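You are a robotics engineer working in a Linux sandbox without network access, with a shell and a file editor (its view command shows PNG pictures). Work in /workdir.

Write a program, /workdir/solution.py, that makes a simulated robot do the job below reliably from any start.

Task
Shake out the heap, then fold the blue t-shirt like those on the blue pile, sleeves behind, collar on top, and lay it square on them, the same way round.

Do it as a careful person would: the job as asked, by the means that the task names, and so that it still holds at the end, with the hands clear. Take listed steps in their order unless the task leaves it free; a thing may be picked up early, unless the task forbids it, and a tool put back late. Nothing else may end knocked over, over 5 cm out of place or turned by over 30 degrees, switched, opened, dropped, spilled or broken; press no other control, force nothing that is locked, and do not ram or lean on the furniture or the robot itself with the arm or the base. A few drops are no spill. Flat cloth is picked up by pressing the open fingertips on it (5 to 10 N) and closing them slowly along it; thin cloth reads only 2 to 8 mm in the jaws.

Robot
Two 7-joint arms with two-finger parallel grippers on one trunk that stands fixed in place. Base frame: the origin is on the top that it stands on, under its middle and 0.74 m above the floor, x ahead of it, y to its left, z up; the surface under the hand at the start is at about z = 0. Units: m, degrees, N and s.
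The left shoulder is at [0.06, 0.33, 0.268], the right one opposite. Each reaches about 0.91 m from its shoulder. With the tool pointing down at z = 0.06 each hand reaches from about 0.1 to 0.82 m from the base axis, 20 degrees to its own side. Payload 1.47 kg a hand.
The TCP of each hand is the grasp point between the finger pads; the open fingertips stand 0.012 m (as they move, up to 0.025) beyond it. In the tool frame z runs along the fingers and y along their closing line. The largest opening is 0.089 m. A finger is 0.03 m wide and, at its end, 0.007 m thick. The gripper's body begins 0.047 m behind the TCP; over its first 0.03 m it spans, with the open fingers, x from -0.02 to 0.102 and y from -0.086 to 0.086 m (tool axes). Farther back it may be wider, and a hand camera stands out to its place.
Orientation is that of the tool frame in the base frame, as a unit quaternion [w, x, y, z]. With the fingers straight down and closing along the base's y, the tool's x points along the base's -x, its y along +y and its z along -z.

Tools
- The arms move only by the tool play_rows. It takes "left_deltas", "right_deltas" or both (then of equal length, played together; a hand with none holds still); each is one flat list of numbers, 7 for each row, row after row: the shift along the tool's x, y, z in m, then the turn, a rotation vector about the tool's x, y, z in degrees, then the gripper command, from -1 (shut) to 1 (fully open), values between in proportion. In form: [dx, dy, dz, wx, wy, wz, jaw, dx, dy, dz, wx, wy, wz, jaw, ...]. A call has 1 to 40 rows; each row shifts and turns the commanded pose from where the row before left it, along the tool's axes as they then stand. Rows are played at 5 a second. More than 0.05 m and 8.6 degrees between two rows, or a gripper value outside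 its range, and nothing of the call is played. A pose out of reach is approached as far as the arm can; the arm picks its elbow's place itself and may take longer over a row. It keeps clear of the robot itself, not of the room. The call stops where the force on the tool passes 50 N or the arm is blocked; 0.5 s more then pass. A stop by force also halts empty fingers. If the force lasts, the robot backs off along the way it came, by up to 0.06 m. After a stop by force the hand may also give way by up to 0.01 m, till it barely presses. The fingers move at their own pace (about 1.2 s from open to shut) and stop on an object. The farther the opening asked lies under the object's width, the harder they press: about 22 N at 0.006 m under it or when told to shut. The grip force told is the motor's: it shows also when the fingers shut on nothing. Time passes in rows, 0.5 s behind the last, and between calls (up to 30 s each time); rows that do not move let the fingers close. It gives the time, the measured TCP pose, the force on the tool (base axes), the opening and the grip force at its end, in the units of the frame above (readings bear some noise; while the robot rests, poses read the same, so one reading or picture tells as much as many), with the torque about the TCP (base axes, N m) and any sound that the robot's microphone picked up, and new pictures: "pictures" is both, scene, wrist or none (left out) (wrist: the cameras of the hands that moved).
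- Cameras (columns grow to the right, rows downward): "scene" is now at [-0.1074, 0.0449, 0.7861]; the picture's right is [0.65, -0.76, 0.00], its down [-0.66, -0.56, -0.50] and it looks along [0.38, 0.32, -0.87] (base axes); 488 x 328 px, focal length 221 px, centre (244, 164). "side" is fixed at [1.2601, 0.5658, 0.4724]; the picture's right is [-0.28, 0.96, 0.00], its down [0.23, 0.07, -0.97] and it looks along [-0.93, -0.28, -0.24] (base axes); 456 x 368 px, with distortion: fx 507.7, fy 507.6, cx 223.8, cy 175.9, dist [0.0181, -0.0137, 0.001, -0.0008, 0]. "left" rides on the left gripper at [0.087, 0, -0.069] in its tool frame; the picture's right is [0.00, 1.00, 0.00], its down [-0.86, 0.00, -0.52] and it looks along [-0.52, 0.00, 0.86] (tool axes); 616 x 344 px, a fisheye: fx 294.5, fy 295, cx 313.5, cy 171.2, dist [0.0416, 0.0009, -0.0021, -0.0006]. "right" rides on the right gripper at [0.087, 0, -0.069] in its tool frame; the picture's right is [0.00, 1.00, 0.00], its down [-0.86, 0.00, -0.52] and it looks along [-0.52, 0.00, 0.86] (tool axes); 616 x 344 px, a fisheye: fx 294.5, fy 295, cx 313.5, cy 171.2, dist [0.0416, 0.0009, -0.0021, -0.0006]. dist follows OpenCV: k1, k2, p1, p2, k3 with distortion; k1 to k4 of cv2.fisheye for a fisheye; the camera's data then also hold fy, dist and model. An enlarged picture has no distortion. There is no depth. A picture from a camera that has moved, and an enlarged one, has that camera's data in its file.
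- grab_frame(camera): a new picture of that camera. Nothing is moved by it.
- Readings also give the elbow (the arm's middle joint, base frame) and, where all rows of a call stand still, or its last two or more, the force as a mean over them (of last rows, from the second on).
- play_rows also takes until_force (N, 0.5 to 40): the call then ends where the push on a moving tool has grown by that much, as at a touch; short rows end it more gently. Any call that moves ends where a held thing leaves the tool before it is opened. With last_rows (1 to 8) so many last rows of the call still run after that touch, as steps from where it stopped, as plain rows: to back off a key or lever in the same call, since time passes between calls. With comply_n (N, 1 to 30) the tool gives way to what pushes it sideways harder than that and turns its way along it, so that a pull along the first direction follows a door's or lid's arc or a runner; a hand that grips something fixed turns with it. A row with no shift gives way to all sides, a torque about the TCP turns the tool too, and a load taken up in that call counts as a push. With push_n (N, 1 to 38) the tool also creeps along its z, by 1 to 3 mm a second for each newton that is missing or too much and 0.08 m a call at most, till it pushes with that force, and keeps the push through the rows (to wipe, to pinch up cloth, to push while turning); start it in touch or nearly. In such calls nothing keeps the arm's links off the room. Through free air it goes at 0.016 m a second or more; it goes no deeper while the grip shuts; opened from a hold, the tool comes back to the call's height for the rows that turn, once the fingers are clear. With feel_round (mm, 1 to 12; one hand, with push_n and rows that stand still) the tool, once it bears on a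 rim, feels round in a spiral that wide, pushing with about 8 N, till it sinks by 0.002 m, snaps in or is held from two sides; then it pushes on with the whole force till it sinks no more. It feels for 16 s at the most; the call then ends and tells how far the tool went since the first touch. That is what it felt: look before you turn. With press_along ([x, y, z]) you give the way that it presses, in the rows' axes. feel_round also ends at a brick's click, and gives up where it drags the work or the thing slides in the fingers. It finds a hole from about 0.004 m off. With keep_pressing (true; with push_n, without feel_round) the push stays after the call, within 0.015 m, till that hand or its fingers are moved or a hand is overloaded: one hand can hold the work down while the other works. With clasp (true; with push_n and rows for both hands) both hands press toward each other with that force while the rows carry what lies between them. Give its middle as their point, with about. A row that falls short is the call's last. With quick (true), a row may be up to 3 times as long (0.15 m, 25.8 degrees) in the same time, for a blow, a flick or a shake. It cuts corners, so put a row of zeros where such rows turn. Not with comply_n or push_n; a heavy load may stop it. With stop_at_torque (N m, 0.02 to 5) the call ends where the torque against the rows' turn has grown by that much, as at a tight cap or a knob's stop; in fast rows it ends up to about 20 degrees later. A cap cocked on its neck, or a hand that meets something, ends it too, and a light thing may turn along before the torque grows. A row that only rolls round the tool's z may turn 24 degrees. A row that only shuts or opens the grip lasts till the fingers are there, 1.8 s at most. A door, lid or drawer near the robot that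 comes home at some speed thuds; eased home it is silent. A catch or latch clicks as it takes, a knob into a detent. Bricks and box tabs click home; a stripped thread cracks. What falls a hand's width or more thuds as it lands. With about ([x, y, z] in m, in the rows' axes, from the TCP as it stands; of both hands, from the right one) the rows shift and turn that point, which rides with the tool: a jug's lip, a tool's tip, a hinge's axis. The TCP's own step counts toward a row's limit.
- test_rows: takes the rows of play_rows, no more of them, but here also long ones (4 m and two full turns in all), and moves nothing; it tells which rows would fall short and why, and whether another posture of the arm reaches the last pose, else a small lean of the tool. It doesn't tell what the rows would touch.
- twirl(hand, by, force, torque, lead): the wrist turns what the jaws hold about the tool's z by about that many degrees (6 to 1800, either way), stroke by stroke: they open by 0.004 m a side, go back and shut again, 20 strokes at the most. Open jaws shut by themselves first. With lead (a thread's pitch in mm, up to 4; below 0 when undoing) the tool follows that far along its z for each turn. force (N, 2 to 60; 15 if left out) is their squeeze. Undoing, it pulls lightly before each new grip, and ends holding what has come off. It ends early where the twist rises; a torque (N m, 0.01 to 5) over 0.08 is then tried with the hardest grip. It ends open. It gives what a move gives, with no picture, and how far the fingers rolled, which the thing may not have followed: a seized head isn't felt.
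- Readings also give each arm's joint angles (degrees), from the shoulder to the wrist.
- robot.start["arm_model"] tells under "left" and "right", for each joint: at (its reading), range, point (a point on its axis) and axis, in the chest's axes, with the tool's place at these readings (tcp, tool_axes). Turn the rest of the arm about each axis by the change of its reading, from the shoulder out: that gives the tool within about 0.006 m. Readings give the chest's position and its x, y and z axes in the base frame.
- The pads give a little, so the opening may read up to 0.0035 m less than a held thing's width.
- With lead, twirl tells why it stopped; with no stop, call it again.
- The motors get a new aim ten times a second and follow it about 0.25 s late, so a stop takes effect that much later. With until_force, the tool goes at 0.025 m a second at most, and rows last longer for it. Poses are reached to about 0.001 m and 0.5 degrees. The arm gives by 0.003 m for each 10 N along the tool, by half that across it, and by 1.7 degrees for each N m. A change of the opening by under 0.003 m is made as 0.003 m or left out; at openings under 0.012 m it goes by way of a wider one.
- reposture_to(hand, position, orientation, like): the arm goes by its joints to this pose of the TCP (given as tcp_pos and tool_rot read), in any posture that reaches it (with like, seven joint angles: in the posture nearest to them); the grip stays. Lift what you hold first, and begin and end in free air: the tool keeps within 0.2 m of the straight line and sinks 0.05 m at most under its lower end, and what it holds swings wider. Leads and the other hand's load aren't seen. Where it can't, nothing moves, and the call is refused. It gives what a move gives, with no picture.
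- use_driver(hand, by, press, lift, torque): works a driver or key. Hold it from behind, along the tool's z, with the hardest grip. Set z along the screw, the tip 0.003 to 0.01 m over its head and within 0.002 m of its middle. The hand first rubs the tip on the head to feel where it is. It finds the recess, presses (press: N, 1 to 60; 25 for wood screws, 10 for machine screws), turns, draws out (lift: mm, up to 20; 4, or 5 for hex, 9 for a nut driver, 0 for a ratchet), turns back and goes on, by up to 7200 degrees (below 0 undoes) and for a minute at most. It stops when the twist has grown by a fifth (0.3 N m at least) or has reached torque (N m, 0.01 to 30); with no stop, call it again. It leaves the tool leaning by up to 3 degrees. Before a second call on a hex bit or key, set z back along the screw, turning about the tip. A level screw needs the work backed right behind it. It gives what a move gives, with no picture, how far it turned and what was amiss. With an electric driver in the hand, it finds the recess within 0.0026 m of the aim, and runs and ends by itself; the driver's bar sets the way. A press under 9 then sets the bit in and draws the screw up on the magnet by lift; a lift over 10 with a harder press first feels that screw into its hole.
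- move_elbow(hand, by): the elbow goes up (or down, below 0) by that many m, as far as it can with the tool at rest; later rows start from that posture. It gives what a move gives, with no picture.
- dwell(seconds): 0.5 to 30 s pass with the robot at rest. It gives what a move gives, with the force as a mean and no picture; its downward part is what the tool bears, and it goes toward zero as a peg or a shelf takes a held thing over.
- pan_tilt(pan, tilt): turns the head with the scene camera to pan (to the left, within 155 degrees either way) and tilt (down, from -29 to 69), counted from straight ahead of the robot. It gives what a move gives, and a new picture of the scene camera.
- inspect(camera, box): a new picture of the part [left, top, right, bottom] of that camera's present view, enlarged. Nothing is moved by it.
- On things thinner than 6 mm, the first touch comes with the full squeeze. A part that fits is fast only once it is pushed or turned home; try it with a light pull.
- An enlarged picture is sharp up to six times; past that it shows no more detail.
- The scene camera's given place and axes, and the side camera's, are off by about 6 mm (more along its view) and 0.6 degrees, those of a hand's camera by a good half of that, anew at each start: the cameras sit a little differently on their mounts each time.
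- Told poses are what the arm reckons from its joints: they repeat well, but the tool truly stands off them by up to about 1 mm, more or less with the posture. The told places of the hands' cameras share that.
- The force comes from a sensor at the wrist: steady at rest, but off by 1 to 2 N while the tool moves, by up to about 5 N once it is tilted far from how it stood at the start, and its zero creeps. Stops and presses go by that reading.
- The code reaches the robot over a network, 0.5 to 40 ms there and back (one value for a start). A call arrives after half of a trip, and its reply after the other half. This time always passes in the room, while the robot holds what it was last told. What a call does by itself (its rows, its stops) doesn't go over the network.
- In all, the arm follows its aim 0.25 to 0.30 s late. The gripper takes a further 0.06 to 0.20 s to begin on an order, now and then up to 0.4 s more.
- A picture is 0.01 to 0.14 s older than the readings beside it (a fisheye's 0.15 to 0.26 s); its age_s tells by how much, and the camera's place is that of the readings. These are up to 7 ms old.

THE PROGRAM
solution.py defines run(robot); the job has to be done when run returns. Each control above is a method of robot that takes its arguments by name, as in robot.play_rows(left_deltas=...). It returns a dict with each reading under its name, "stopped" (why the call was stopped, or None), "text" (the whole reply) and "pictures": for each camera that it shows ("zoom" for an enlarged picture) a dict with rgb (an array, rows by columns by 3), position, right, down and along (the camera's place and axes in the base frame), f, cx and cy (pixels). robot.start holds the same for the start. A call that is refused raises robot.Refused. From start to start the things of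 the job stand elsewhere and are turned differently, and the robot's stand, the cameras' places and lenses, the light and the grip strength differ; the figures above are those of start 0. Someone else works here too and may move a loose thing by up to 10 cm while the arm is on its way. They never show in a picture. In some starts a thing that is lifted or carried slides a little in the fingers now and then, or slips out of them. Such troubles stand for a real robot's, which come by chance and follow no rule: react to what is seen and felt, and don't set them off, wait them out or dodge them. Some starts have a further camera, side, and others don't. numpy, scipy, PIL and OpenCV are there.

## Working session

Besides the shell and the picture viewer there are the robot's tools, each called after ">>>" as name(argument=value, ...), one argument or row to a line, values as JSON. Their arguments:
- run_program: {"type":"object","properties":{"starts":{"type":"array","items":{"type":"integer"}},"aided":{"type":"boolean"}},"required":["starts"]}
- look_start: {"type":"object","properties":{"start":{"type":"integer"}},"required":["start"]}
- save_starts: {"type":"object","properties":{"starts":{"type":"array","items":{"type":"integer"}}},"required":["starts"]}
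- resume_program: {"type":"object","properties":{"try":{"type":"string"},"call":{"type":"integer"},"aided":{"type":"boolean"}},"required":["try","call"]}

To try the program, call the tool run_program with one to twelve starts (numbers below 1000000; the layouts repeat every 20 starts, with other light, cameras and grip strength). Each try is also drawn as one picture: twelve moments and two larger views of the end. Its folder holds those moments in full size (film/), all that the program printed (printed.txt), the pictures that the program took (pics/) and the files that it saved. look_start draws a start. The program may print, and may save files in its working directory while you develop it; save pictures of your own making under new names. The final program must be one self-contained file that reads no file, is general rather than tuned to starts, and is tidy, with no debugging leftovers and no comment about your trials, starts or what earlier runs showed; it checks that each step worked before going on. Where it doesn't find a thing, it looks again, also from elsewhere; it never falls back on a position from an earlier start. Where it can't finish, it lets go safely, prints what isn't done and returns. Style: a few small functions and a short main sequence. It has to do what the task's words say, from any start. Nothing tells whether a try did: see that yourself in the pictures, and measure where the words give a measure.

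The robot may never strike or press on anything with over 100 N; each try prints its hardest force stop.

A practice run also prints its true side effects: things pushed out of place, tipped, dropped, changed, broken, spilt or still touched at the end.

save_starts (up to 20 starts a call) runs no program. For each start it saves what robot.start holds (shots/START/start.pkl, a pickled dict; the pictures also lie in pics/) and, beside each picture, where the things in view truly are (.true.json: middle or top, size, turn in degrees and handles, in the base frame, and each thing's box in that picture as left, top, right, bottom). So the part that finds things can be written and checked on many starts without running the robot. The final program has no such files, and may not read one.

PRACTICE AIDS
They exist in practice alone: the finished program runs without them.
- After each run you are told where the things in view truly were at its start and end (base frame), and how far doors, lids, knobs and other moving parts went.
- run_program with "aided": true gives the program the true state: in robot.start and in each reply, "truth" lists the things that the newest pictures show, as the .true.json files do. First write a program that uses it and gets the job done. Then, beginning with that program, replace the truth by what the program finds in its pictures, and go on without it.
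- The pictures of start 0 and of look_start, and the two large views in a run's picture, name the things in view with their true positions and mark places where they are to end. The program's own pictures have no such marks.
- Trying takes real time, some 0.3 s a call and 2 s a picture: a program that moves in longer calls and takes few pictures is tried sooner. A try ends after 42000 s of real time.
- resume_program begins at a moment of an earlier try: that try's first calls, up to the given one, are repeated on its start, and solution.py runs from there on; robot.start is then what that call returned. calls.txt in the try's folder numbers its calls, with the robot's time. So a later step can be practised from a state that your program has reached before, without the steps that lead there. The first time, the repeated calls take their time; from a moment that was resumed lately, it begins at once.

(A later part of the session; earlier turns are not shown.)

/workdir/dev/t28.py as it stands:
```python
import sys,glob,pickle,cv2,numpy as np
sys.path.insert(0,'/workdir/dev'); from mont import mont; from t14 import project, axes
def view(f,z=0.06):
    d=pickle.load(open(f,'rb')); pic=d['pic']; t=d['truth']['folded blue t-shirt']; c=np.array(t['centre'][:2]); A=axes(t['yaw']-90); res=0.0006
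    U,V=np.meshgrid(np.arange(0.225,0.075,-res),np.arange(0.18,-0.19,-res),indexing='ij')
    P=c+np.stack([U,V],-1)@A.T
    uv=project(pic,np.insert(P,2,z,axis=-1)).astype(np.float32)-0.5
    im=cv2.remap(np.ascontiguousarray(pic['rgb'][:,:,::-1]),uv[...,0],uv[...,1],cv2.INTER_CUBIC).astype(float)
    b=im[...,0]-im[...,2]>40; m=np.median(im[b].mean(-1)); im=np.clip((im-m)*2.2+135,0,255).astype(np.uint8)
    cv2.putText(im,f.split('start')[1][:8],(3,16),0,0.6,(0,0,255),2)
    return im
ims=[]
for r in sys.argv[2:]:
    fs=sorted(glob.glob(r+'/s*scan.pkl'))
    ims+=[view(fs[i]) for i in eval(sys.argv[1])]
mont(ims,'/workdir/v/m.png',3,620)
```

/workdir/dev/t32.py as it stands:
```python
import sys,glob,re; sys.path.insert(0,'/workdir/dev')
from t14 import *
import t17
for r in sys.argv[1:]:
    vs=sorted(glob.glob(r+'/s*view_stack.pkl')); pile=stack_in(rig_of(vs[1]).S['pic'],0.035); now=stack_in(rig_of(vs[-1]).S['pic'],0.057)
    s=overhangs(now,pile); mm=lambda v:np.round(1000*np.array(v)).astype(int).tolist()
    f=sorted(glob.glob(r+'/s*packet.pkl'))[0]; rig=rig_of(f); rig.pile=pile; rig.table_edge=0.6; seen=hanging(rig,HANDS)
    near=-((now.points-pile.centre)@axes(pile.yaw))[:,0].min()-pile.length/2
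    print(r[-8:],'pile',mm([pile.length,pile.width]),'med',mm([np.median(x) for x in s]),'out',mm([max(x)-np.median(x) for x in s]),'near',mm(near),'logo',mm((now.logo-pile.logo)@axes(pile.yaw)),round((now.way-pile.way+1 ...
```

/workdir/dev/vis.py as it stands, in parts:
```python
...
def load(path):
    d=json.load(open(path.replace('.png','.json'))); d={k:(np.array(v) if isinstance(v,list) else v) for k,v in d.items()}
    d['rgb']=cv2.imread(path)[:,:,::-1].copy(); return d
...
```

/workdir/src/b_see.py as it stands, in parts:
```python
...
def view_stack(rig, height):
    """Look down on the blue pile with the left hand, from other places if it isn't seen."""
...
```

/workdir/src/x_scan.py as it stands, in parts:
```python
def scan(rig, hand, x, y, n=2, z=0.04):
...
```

View /workdir/v/m1.png

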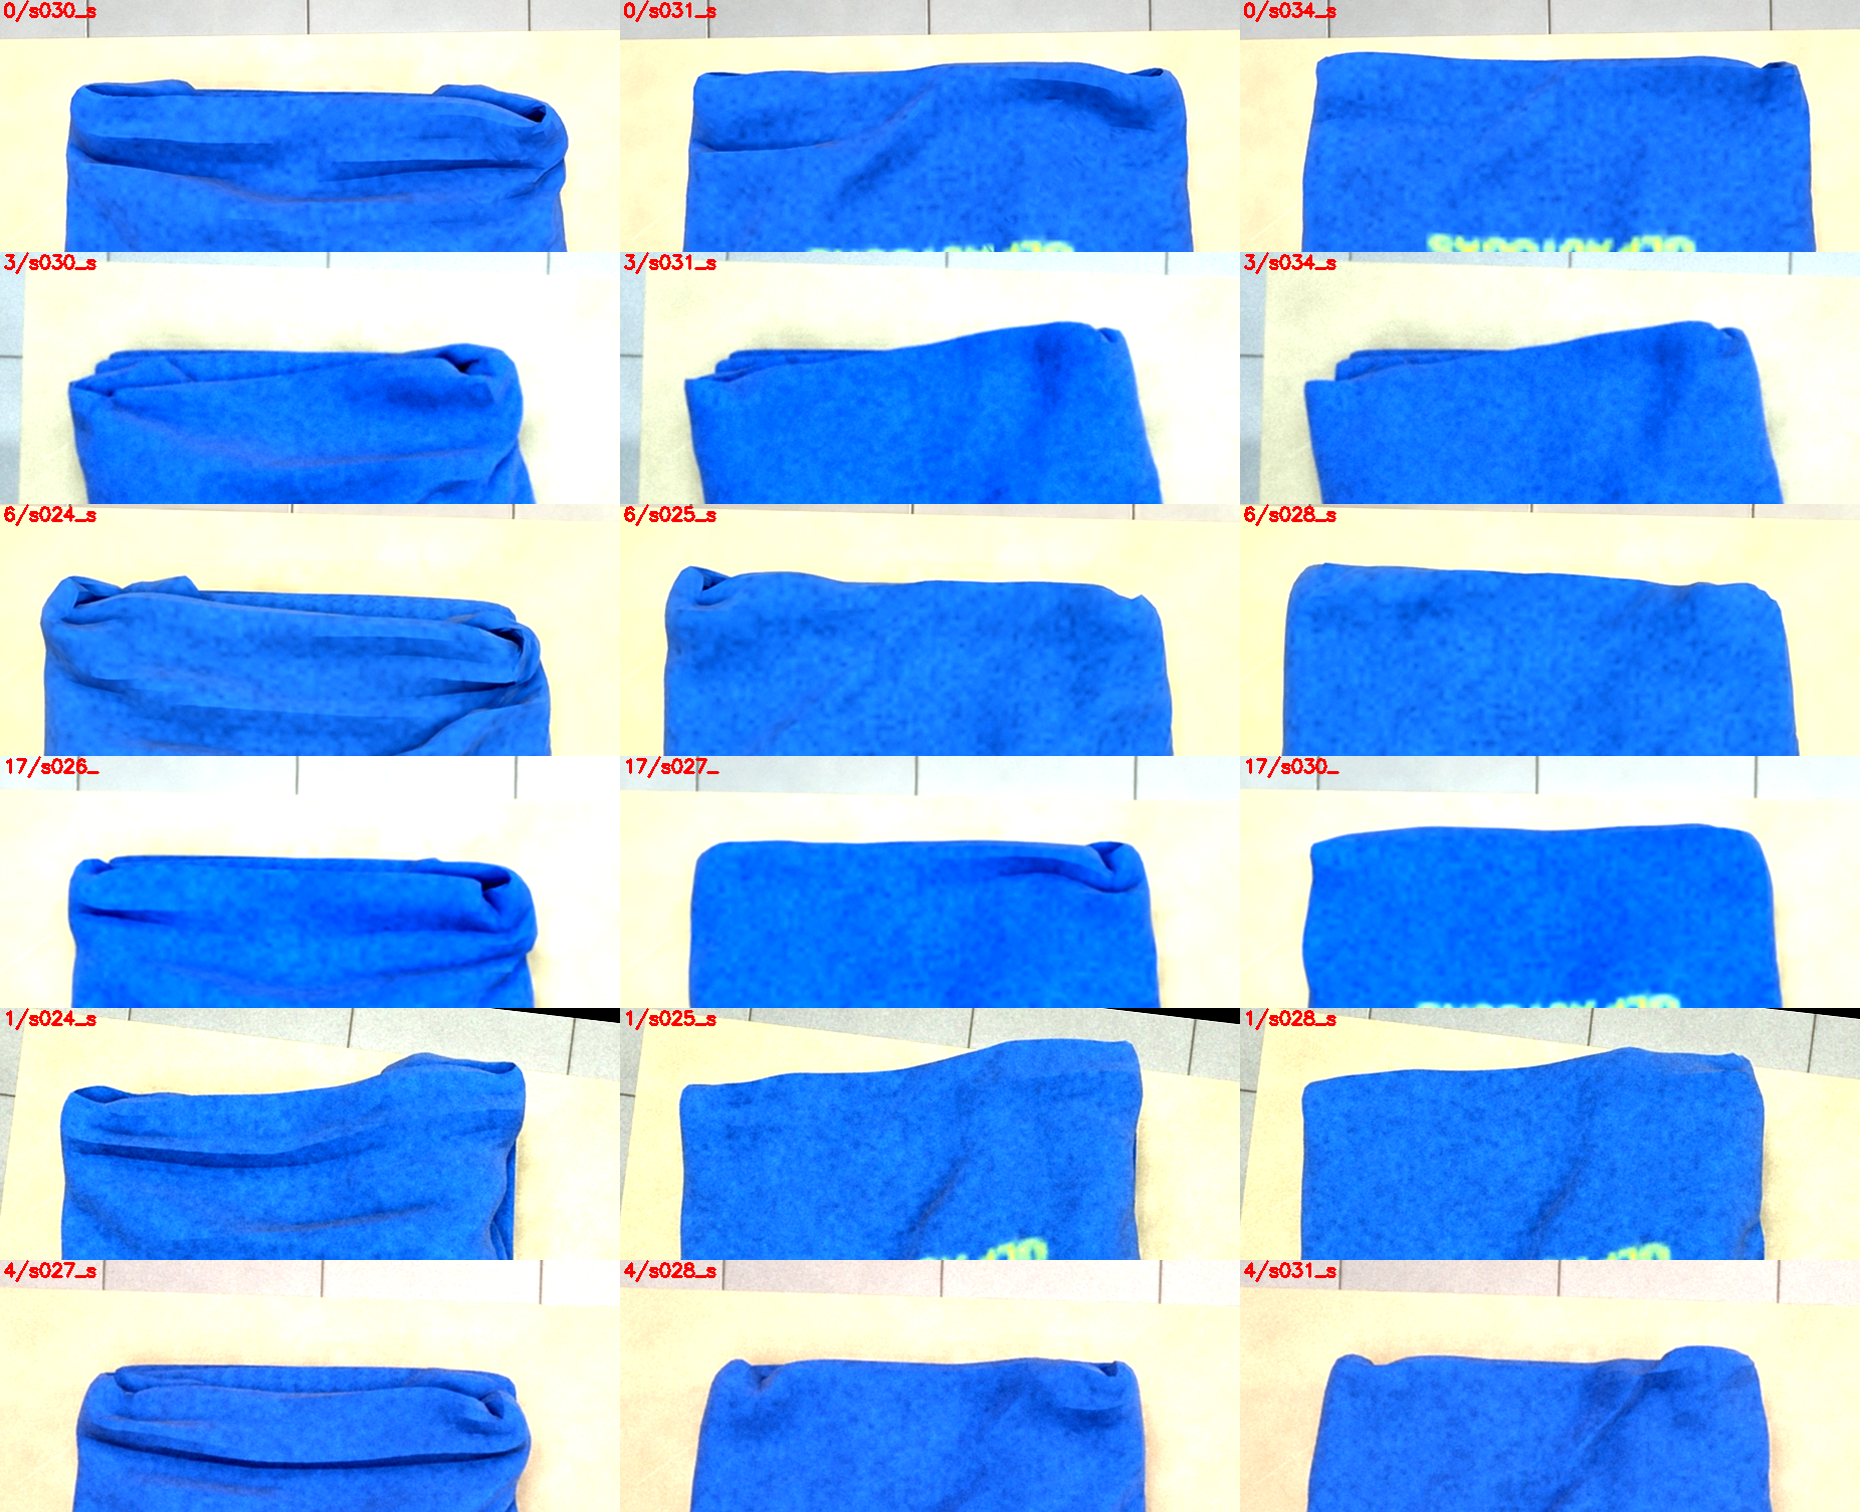

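View /workdir/v/m2.png

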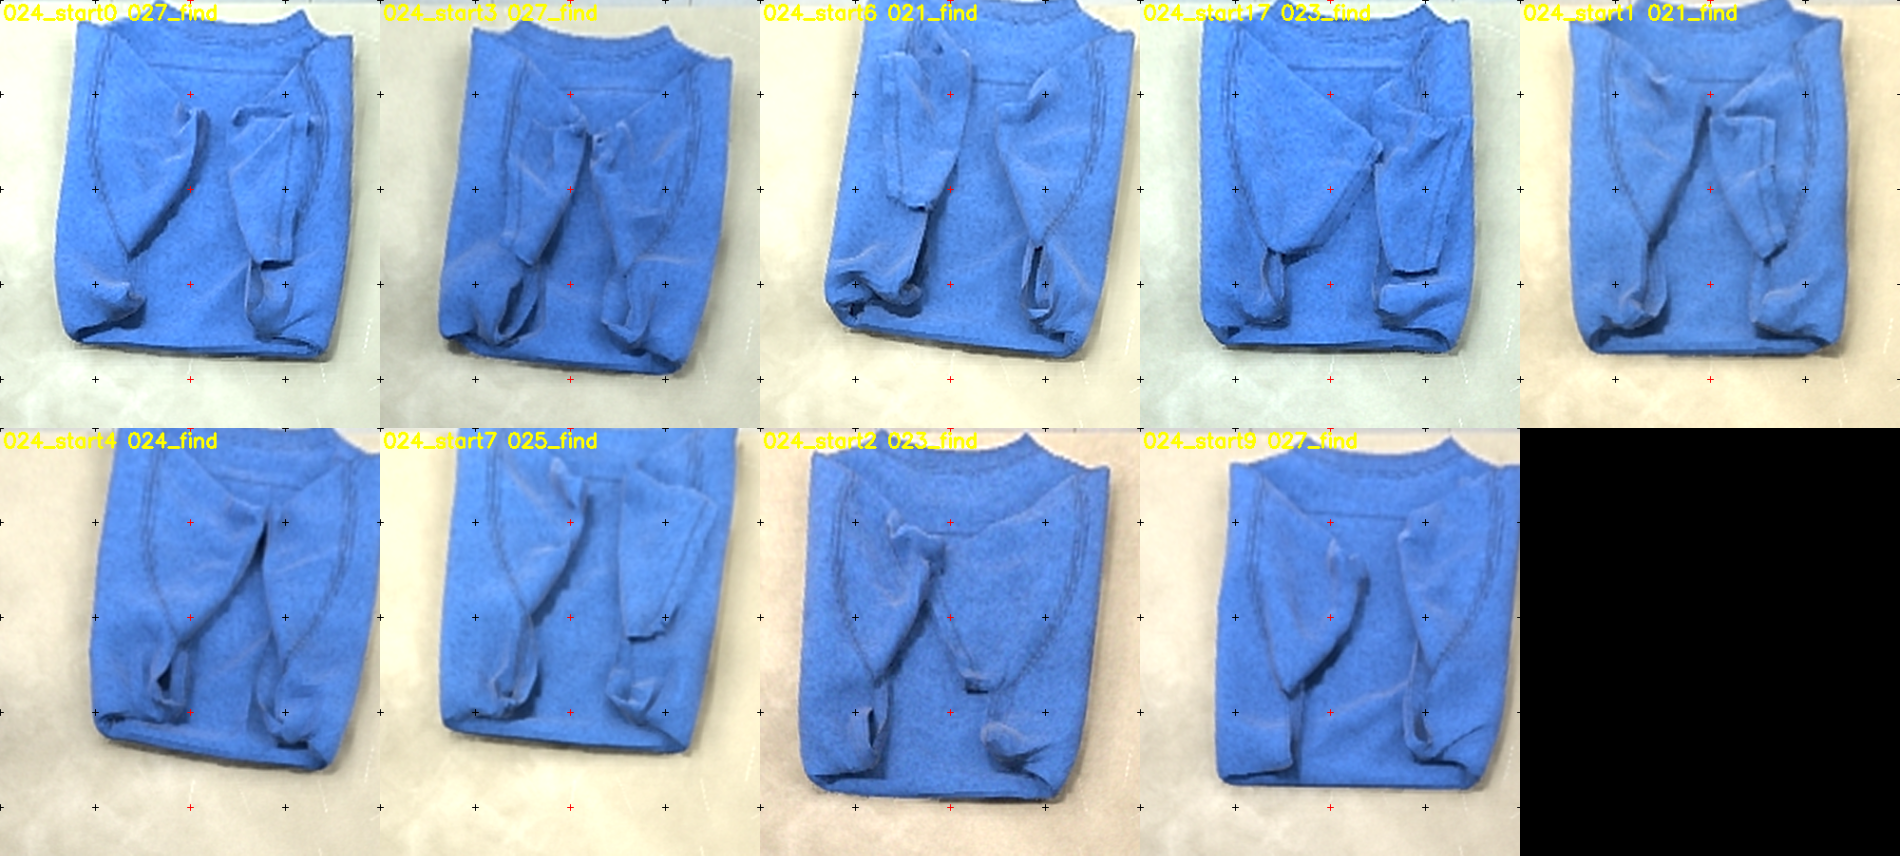

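```bash
cd /workdir && python - <<'E'
import glob,pickle
for s in (0,3,6,17,1,4,7,2,9):
    f=sorted(glob.glob(f'runs/024_start{s}/s*view_stack.pkl'))[-1]
    t=pickle.load(open(f,'rb'))['truth']
    if s==0: print(t['blue t-shirt']); print(t['folded blue t-shirt'])
    b=t['blue t-shirt']; p=t['folded blue t-shirt']
    print(s,b['size'],b['top_z'],b['yaw'],p['yaw'],[round(x-y,3) for x,y in zip(b['centre'],p['centre'])])
E
python dev/hmap.py 3 620 $(for s in 0 3 6 17 1 4 7 2 9; do ls runs/024_start$s/s*scan.pkl | sed -n 5p; done)
```

```text
{'name': 'blue t-shirt', 'centre': [0.4, 0.516, 0.05], 'corners': [[0.247, 0.362, 0.049], [0.551, 0.376, 0.066], [0.558, 0.655, 0.067], [0.258, 0.671, 0.047]], 'top_z': 0.081, 'own_corners': [[0.235, 0.467, 0.041], [0.291, 0.619, 0.041], [0.327, 0.542, 0.047], [0.365, 0.396, 0.043]], 'lies_open': 0.31, 'neck': [0.216, 0.516, 0.041]}
{'name': 'folded blue t-shirt', 'centre': [0.369, 0.521, 0.029], 'size': [0.286, 0.372, 0.02], 'yaw': 89.0, 'tilt': 0, 'foot_top_z': [0.02, 0.039]}
024_0/034 med62 p5 49 p95 68 p99 71 top81
024_3/034 med56 p5 41 p95 65 p99 68 top78
024_6/028 med65 p5 52 p95 74 p99 89 top75
024_17/030 med55 p5 40 p95 62 p99 65 top73
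024_1/028 med64 p5 50 p95 77 p99 82 top81
024_4/031 med55 p5 43 p95 67 p99 68 top78
024_7/032 med64 p5 50 p95 71 p99 73 top75
024_2/030 med59 p5 44 p95 71 p99 73 top79
024_9/034 med55 p5 40 p95 65 p99 67 top74Traceback (most recent call last):
  File "<stdin>", line 7, in <module>
KeyError: 'size'
```

View /workdir/v/m.png

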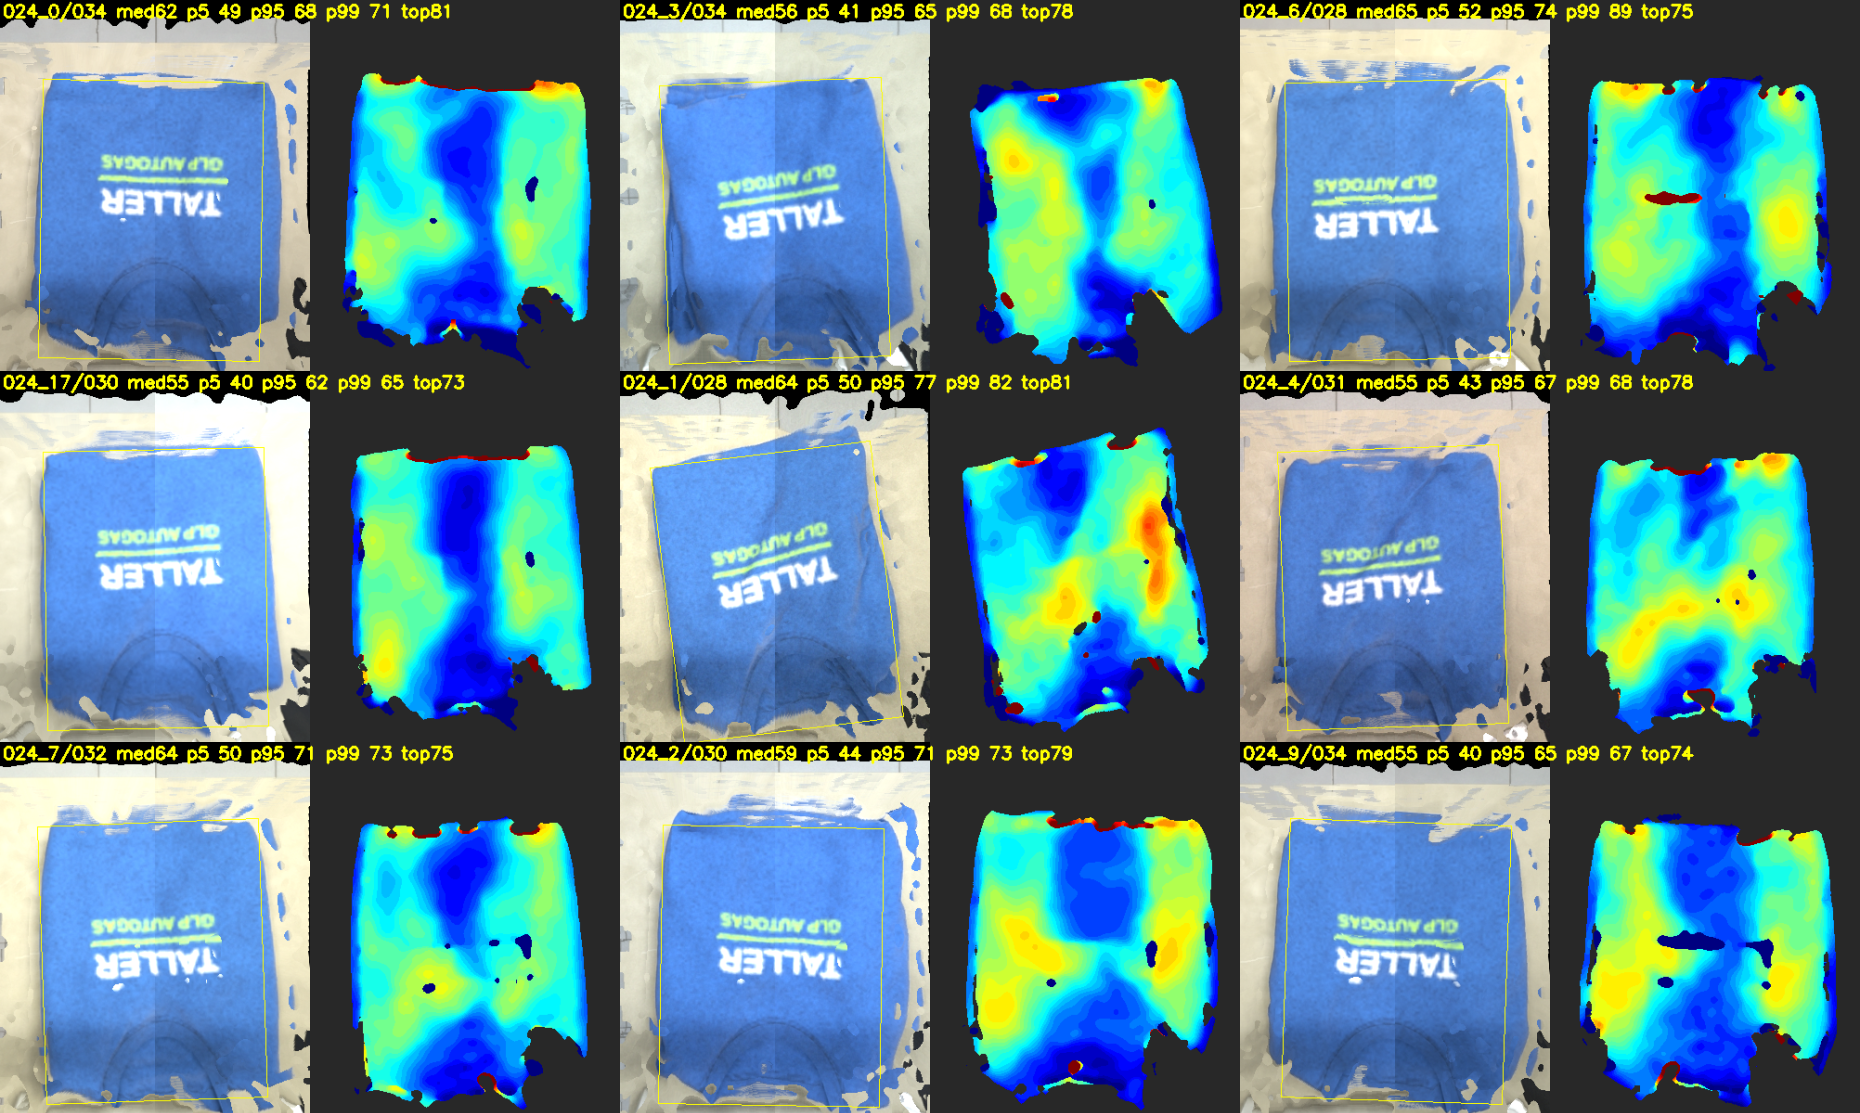

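```bash
cd /workdir && python dev/story.py runs/024_start{0,5,9,11,13,3} | cut -c1-900; cat dev/walls.py | head -40
```

```text
0 V0 DR.83 <7:H004 T203 .67> lowR <9:H004 T301 .47> MISS(carry:slipped out of the@92.) lowL DR.71 <13:H002 T202 .70> lowR <15:H002 T301 .47> lowL <17:T200 T301 .64> [d.51 n0] corners <20:H101 H001 .41> [d.66 n0] HALVE@233 more0.089 yaw-2.6 flipped(carry right [-44,) flipped(let_go right [-44,) FOLD_S@266 TAKE_P@277 LIES_W@3500.018 CHECK True DL.36 ABORT _ 371 wall 7780.6
5 V2 short(carry right 0.014) DR.44 DL.68 <9:H001 T202 .69> lowR <11:H001 T300 .51> lowL <13:T201 T300 .60> STOP(carry stopped in) [d.51 n0] corners ABORT _ 149 wall 4058.0
9 V2 DR.46 MISS(take:would come too near@35.) DR.20 DL.70 <12:H109 T305 .64> lowL <14:T201 T305 .48> [d.49 n3] corners <20:H102 H002 .41> [d.65 n0] flipped(carry right [-104,) flipped(carry right [-116,) flipped(let_go right [-116,) HALVE@178 more0.064 yaw-2.2 flipped(carry left [-49,) flipped(let_go left [-49,) FOLD_S@209 TAKE_P@220 LIES_W@2890.022 CHECK False DL.48 ABORT _ 313 wall 7178.8
11 V2 short(carry right 0.018) MISS(carry:slipped out of the@26.) DRone DR.64 <8:H114 T328 .68> lowR <10:H115 H015 .42> lowL <12:T307 H012 .58> lowR <14:T308 T200 .39> lowR <16:T307 H002 .50> ABORT _ 186 wall 4772.3
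13 V1 DR.46 DL.74 <9:T308 H101 .65> lowR <11:T308 T201 .39> lowR <13:T309 H001 .46> lowL <15:H102 H001 .39> [d.62 n0] corners <18:T200 T327 .36> ABORT _ 183 wall 5021.0
3 V0 DR.43 DL.83 <9:T300 H109 .62> lowR <11:T300 H002 .52> lowL <13:T202 H002 .72> lowR <15:T202 T300 .63> [d.45 n2] corners <20:H101 H002 .41> [d.66 n0] HALVE@196 more0.074 yaw-3.0 flipped(carry right [-43,) flipped(let_go right [-43,) flipped(carry left [-48,) flipped(let_go left [-48,) flipped(let_go left [-32,) flipped(park left [-93,) FOLD_S@230 TAKE_P@244 LIES_W@3170.020 CHECK True DL.37 ABORT _ 339 wall 7423.0
import sys,pickle,cv2,re,os,numpy as np
sys.path.insert(0,'/workdir/dev'); from mont import mont; from vis import project
def wall(f,res=0.002):
    d=pickle.load(open(f,'rb')); pic=d['pic']; L=d['last']; P={h:np.array(L[h+'_tcp_pos']) for h in('left','right')}
    hi=max(P.values(),key=lambda p:p[2]); x=hi[0]+0.02
    Z,Y=np.meshgrid(np.arange(0.85,0.0,-res),np.arange(0.45,-0.45,-res),indexing='ij')
    uv=project(pic,np.stack([np.full_like(Y,x),Y,Z],-1)).astype(np.float32)-0.5
    im=cv2.remap(np.ascontiguousarray(pic['rgb'][:,:,::-1]),uv[...,0],uv[...,1],cv2.INTER_LINEAR)
    px=lambda y,z:(int((0.45-y)/res),int((0.85-z)/res))
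    t=d['truth'].get('blue t-shirt')
    if t:
        for Q,c in zip(t['own_corners']+[t['neck']],[(0,0,255),(0,128,255),(0,255,0),(255,255,0),(255,0,255)]): cv2.circle(im,px(Q[1],Q[2]),6,c,2)
    cv2.putText(im,re.search(r'(\d+_start\d+)',f).group(1).replace('start','')+' '+os.path.basename(f)[2:-4]+' %.2f'%(P['left']-P['right'])[1],(3,420),0,0.8,(0,255,255),2)
    return im
if __name__=='__main__':
    cols,w=int(sys.argv[1]),int(sys.argv[2]); mont([wall(f) for f in sys.argv[3:]],'/workdir/v/m.png',cols,w)
```

```bash
cd /workdir && ls runs/024_start11/*.pkl runs/024_start13/*.pkl | sed 's/.*start//' | tr '\n' ' '; python dev/walls.py 5 370 runs/024_start11/s*spread.pkl runs/024_start13/s*spread.pkl; cp v/m.png v/m1.png; sed -n 1,40p dev/orth.py
```

```text
11/s001_calibrate.pkl 11/s002_get_ready.pkl 11/s003_view_stack.pkl 11/s004_search.pkl 11/s005_search.pkl 11/s006_dangle.pkl 11/s007_find.pkl 11/s008_spread.pkl 11/s009_find.pkl 11/s010_spread.pkl 11/s011_find.pkl 11/s012_spread.pkl 11/s013_find.pkl 11/s014_spread.pkl 11/s015_find.pkl 11/s016_spread.pkl 13/s001_calibrate.pkl 13/s002_get_ready.pkl 13/s003_view_stack.pkl 13/s004_search.pkl 13/s005_dangle.pkl 13/s006_find.pkl 13/s007_dangle.pkl 13/s008_find.pkl 13/s009_spread.pkl 13/s010_find.pkl 13/s011_spread.pkl 13/s012_find.pkl 13/s013_spread.pkl 13/s014_find.pkl 13/s015_spread.pkl 13/s016_trail.pkl 13/s017_find.pkl 13/s018_spread.pkl import sys,pickle,cv2,re,os,numpy as np
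sys.path.insert(0,'/workdir/dev'); from mont import mont; from vis import project
def orth(f,z=0.003,res=0.001,x=(0.0,0.7),y=(-0.45,0.72),marks=True):
    d=pickle.load(open(f,'rb')); pic=d['pic']
    GX,GY=np.meshgrid(np.arange(x[1],x[0],-res),np.arange(y[1],y[0],-res),indexing='ij')
    uv=project(pic,np.stack([GX,GY,np.full_like(GX,z)],-1)).astype(np.float32)-0.5
    im=cv2.remap(np.ascontiguousarray(pic['rgb'][:,:,::-1]),uv[...,0],uv[...,1],cv2.INTER_CUBIC)
    px=lambda X,Y:(int((y[1]-Y)/res),int((x[1]-X)/res))
    for X in np.arange(0,0.71,0.1):
        for Y in np.arange(-0.7,0.71,0.1):
            cv2.drawMarker(im,px(X,Y),(0,0,0) if abs(Y)>1e-6 else (0,0,255),cv2.MARKER_CROSS,7,1)
    t=d['truth'].get('blue t-shirt')
    if t and marks:
        for P,c in zip(t['own_corners']+[t['neck']],[(0,0,255),(0,128,255),(0,255,0),(255,255,0),(255,0,255)]): cv2.circle(im,px(*P[:2]),5,c,1)
    cv2.putText(im,re.search(r'(\d+_start\d+)',f).group(1)+' '+os.path.basename(f)[1:-4],(3,20),0,0.7,(0,255,255),2)
    return im
if __name__=='__main__':
    cols,w=int(sys.argv[1]),int(sys.argv[2]); mont([orth(f) for f in sys.argv[3:]],'/workdir/v/m.png',cols,w)
```

View /workdir/v/m1.png

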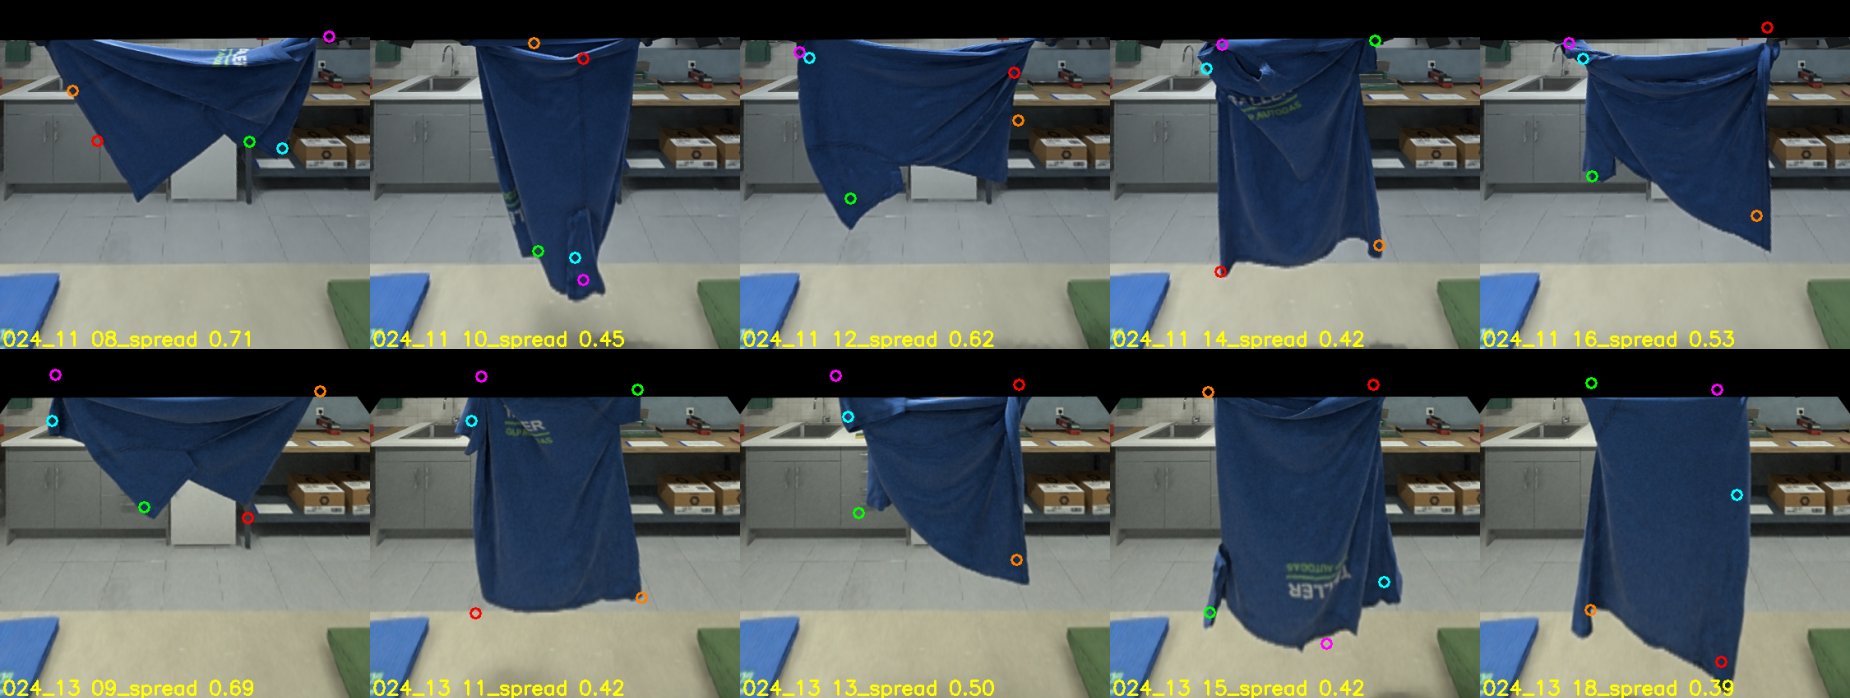

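```bash
cd /workdir && python dev/t28.py "[2,3,4]" runs/024_start{0,6,17,7,2,9}; python - <<'E'
import glob,pickle,re
for s in (0,3,6,17,1,4,7,2,9):
    print(s,[pickle.load(open(f,'rb'))['truth']['blue t-shirt']['top_z'] for f in sorted(glob.glob(f'runs/024_start{s}/s*scan.pkl'))])
import numpy as np
w=[pickle.load(open(f,'rb'))['last'] for f in glob.glob('runs/02[34]_*/s001*.pkl')]
print('empty',sorted(round(x[h+'_grip_width'],4) for x in w for h in('left','right')))
for tag in('dangle','spread','lay_on_pile'):
    w=[pickle.load(open(f,'rb'))['last'] for f in glob.glob(f'runs/02[34]_*/s*_{tag}.pkl')]
    a=np.array([(x[h+'_grip_width'],x[h+'_grasp_force']) for x in w for h in('left','right') if x[h+'_grip_width']<0.035])
    print(tag,len(a),np.percentile(a,[0,2,10,50,90,100],axis=0).round(4).T.tolist())
E
```

```text
0 [0.09, 0.083, 0.085, 0.085, 0.081, 0.081]
3 [0.091, 0.082, 0.082, 0.083, 0.078, 0.078]
6 [0.085, 0.085, 0.08, 0.08, 0.075, 0.075]
17 [0.087, 0.085, 0.083, 0.083, 0.073, 0.073]
1 [0.093, 0.087, 0.087, 0.087, 0.081, 0.081]
4 [0.086, 0.084, 0.084, 0.084, 0.078, 0.078]
7 [0.092, 0.082, 0.077, 0.077, 0.075, 0.075]
2 [0.092, 0.086, 0.086, 0.086, 0.079, 0.079]
9 [0.091, 0.087, 0.08, 0.08, 0.074, 0.074]
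empty [0.0, 0.0, 0.0, 0.0, 0.0, 0.0, 0.0, 0.0, 0.0, 0.0, 0.0, 0.0, 0.0, 0.0, 0.0, 0.0, 0.0, 0.0, 0.0, 0.0, 0.0, 0.0, 0.0, 0.0, 0.0, 0.0, 0.0, 0.0, 0.0, 0.0, 0.0, 0.0, 0.0, 0.0, 0.0, 0.0, 0.0, 0.0, 0.0, 0.0, 0.0, 0.0, 0.0, 0.0, 0.0, 0.0, 0.0, 0.0]
dangle 59 [[0.0027, 0.0036, 0.004, 0.0053, 0.0105, 0.0349], [0.0, 0.1, 6.4, 22.0, 27.8, 28.4]]
spread 188 [[0.0027, 0.003, 0.0035, 0.0041, 0.0055, 0.0072], [3.2, 4.048, 7.1, 25.05, 28.2, 28.6]]
lay_on_pile 18 [[0.0031, 0.0034, 0.0056, 0.0072, 0.0077, 0.0084], [14.6, 14.702, 15.39, 21.45, 25.41, 28.0]]
```

View /workdir/v/m.png

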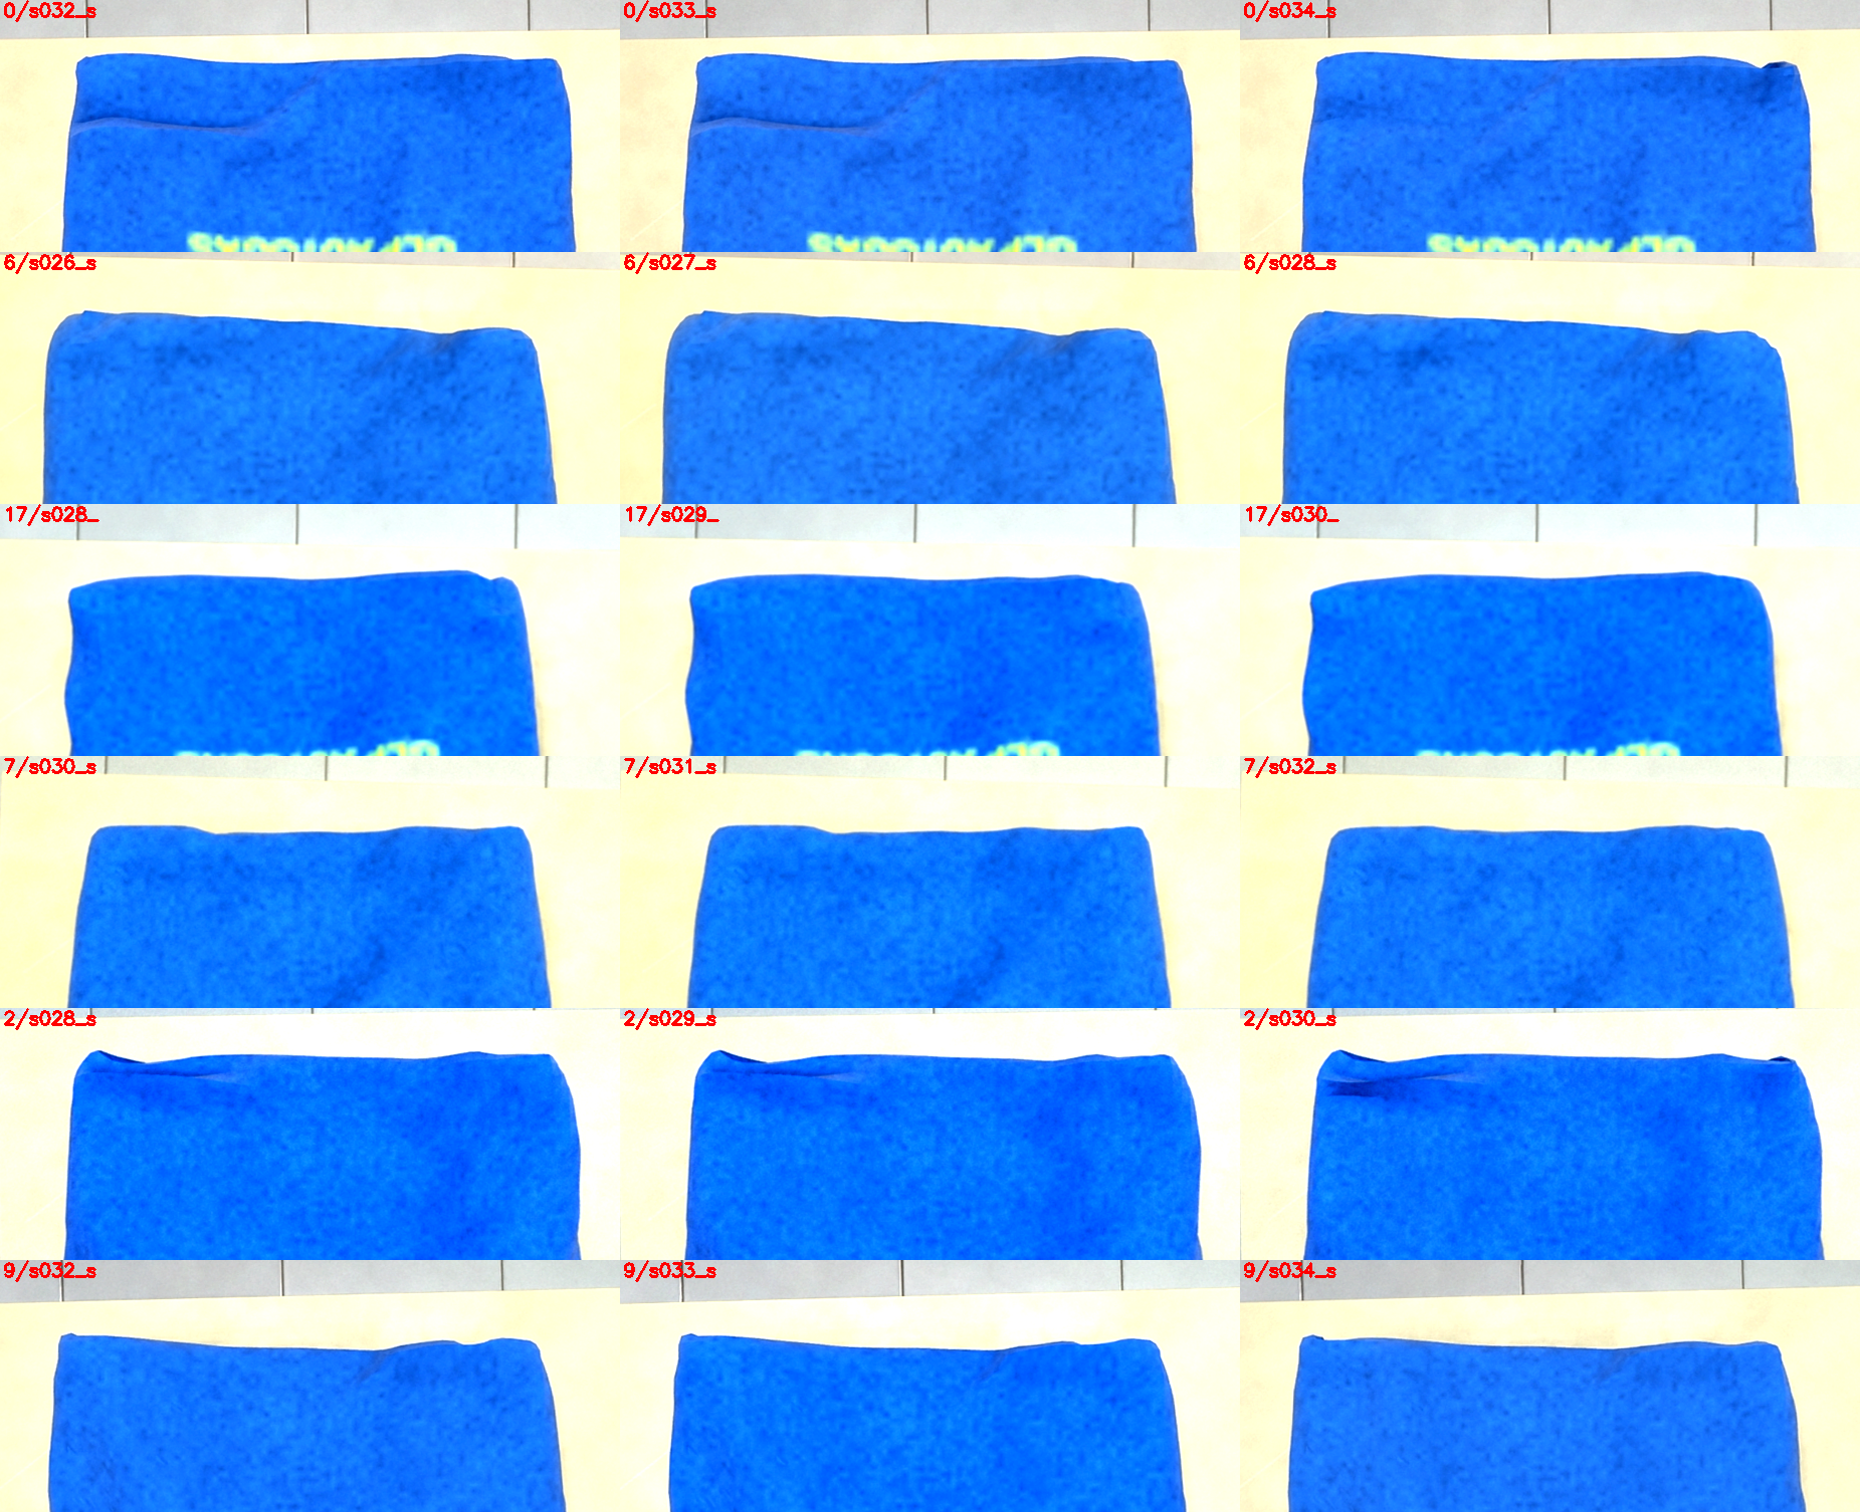

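```bash
cd /workdir && sed -i 's/^    f=sorted(glob.glob(r+.\/s\*packet.pkl.))\[0\]/    f=sorted(glob.glob(r+"\/s*lay_on_pile.pkl"))[0]/' dev/t32.py && python dev/t32.py runs/024_start{0,3,6,17,1,4,7,2,9}; python dev/t22.py both runs/024_start{0,6,17}
```

```text
4_start0 pile [350, 281] med [9, 8, 18] out [4, 5, 3] near -7 logo [22, -6] 0.3 | hang [14, -342] 191 [8, -142]
4_start3 pile [348, 277] med [-6, -12, 20] out [11, 9, 8] near 9 logo [3, -8] 10.2 | hang [6, -334] 235 [1, -154]
4_start6 pile [354, 284] med [3, 12, 11] out [3, 2, 5] near 14 logo [-4, 30] 1.6 | hang [3, -377] 261 [34, -169]
_start17 pile [346, 278] med [9, 1, 9] out [2, 2, 9] near -10 logo [22, -5] -0.2 | hang [16, -352] 186 [8, -152]
4_start1 pile [353, 282] med [11, -4, 3] out [10, 2, 7] near 0 logo [11, -3] 3.3 | hang [14, -350] 360 [13, -150]
4_start4 pile [345, 277] med [-5, 7, -5] out [7, 9, 4] near 1 logo [4, 18] 3.4 | hang [11, -329] 321 [30, -145]
4_start7 pile [352, 281] med [3, 3, 10] out [3, 2, 4] near 20 logo [-2, 1] 3.8 | hang [21, -319] 372 [13, -155]
4_start2 pile [353, 282] med [14, 5, 24] out [2, 2, 4] near 4 logo [1, -4] 0.7 | hang [6, -354] 329 [3, -154]
4_start9 pile [348, 279] med [-1, 11, 22] out [2, 6, 5] near 7 logo [-1, 1] -3.4 | hang [8, -360] 207 [21, -144]
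```

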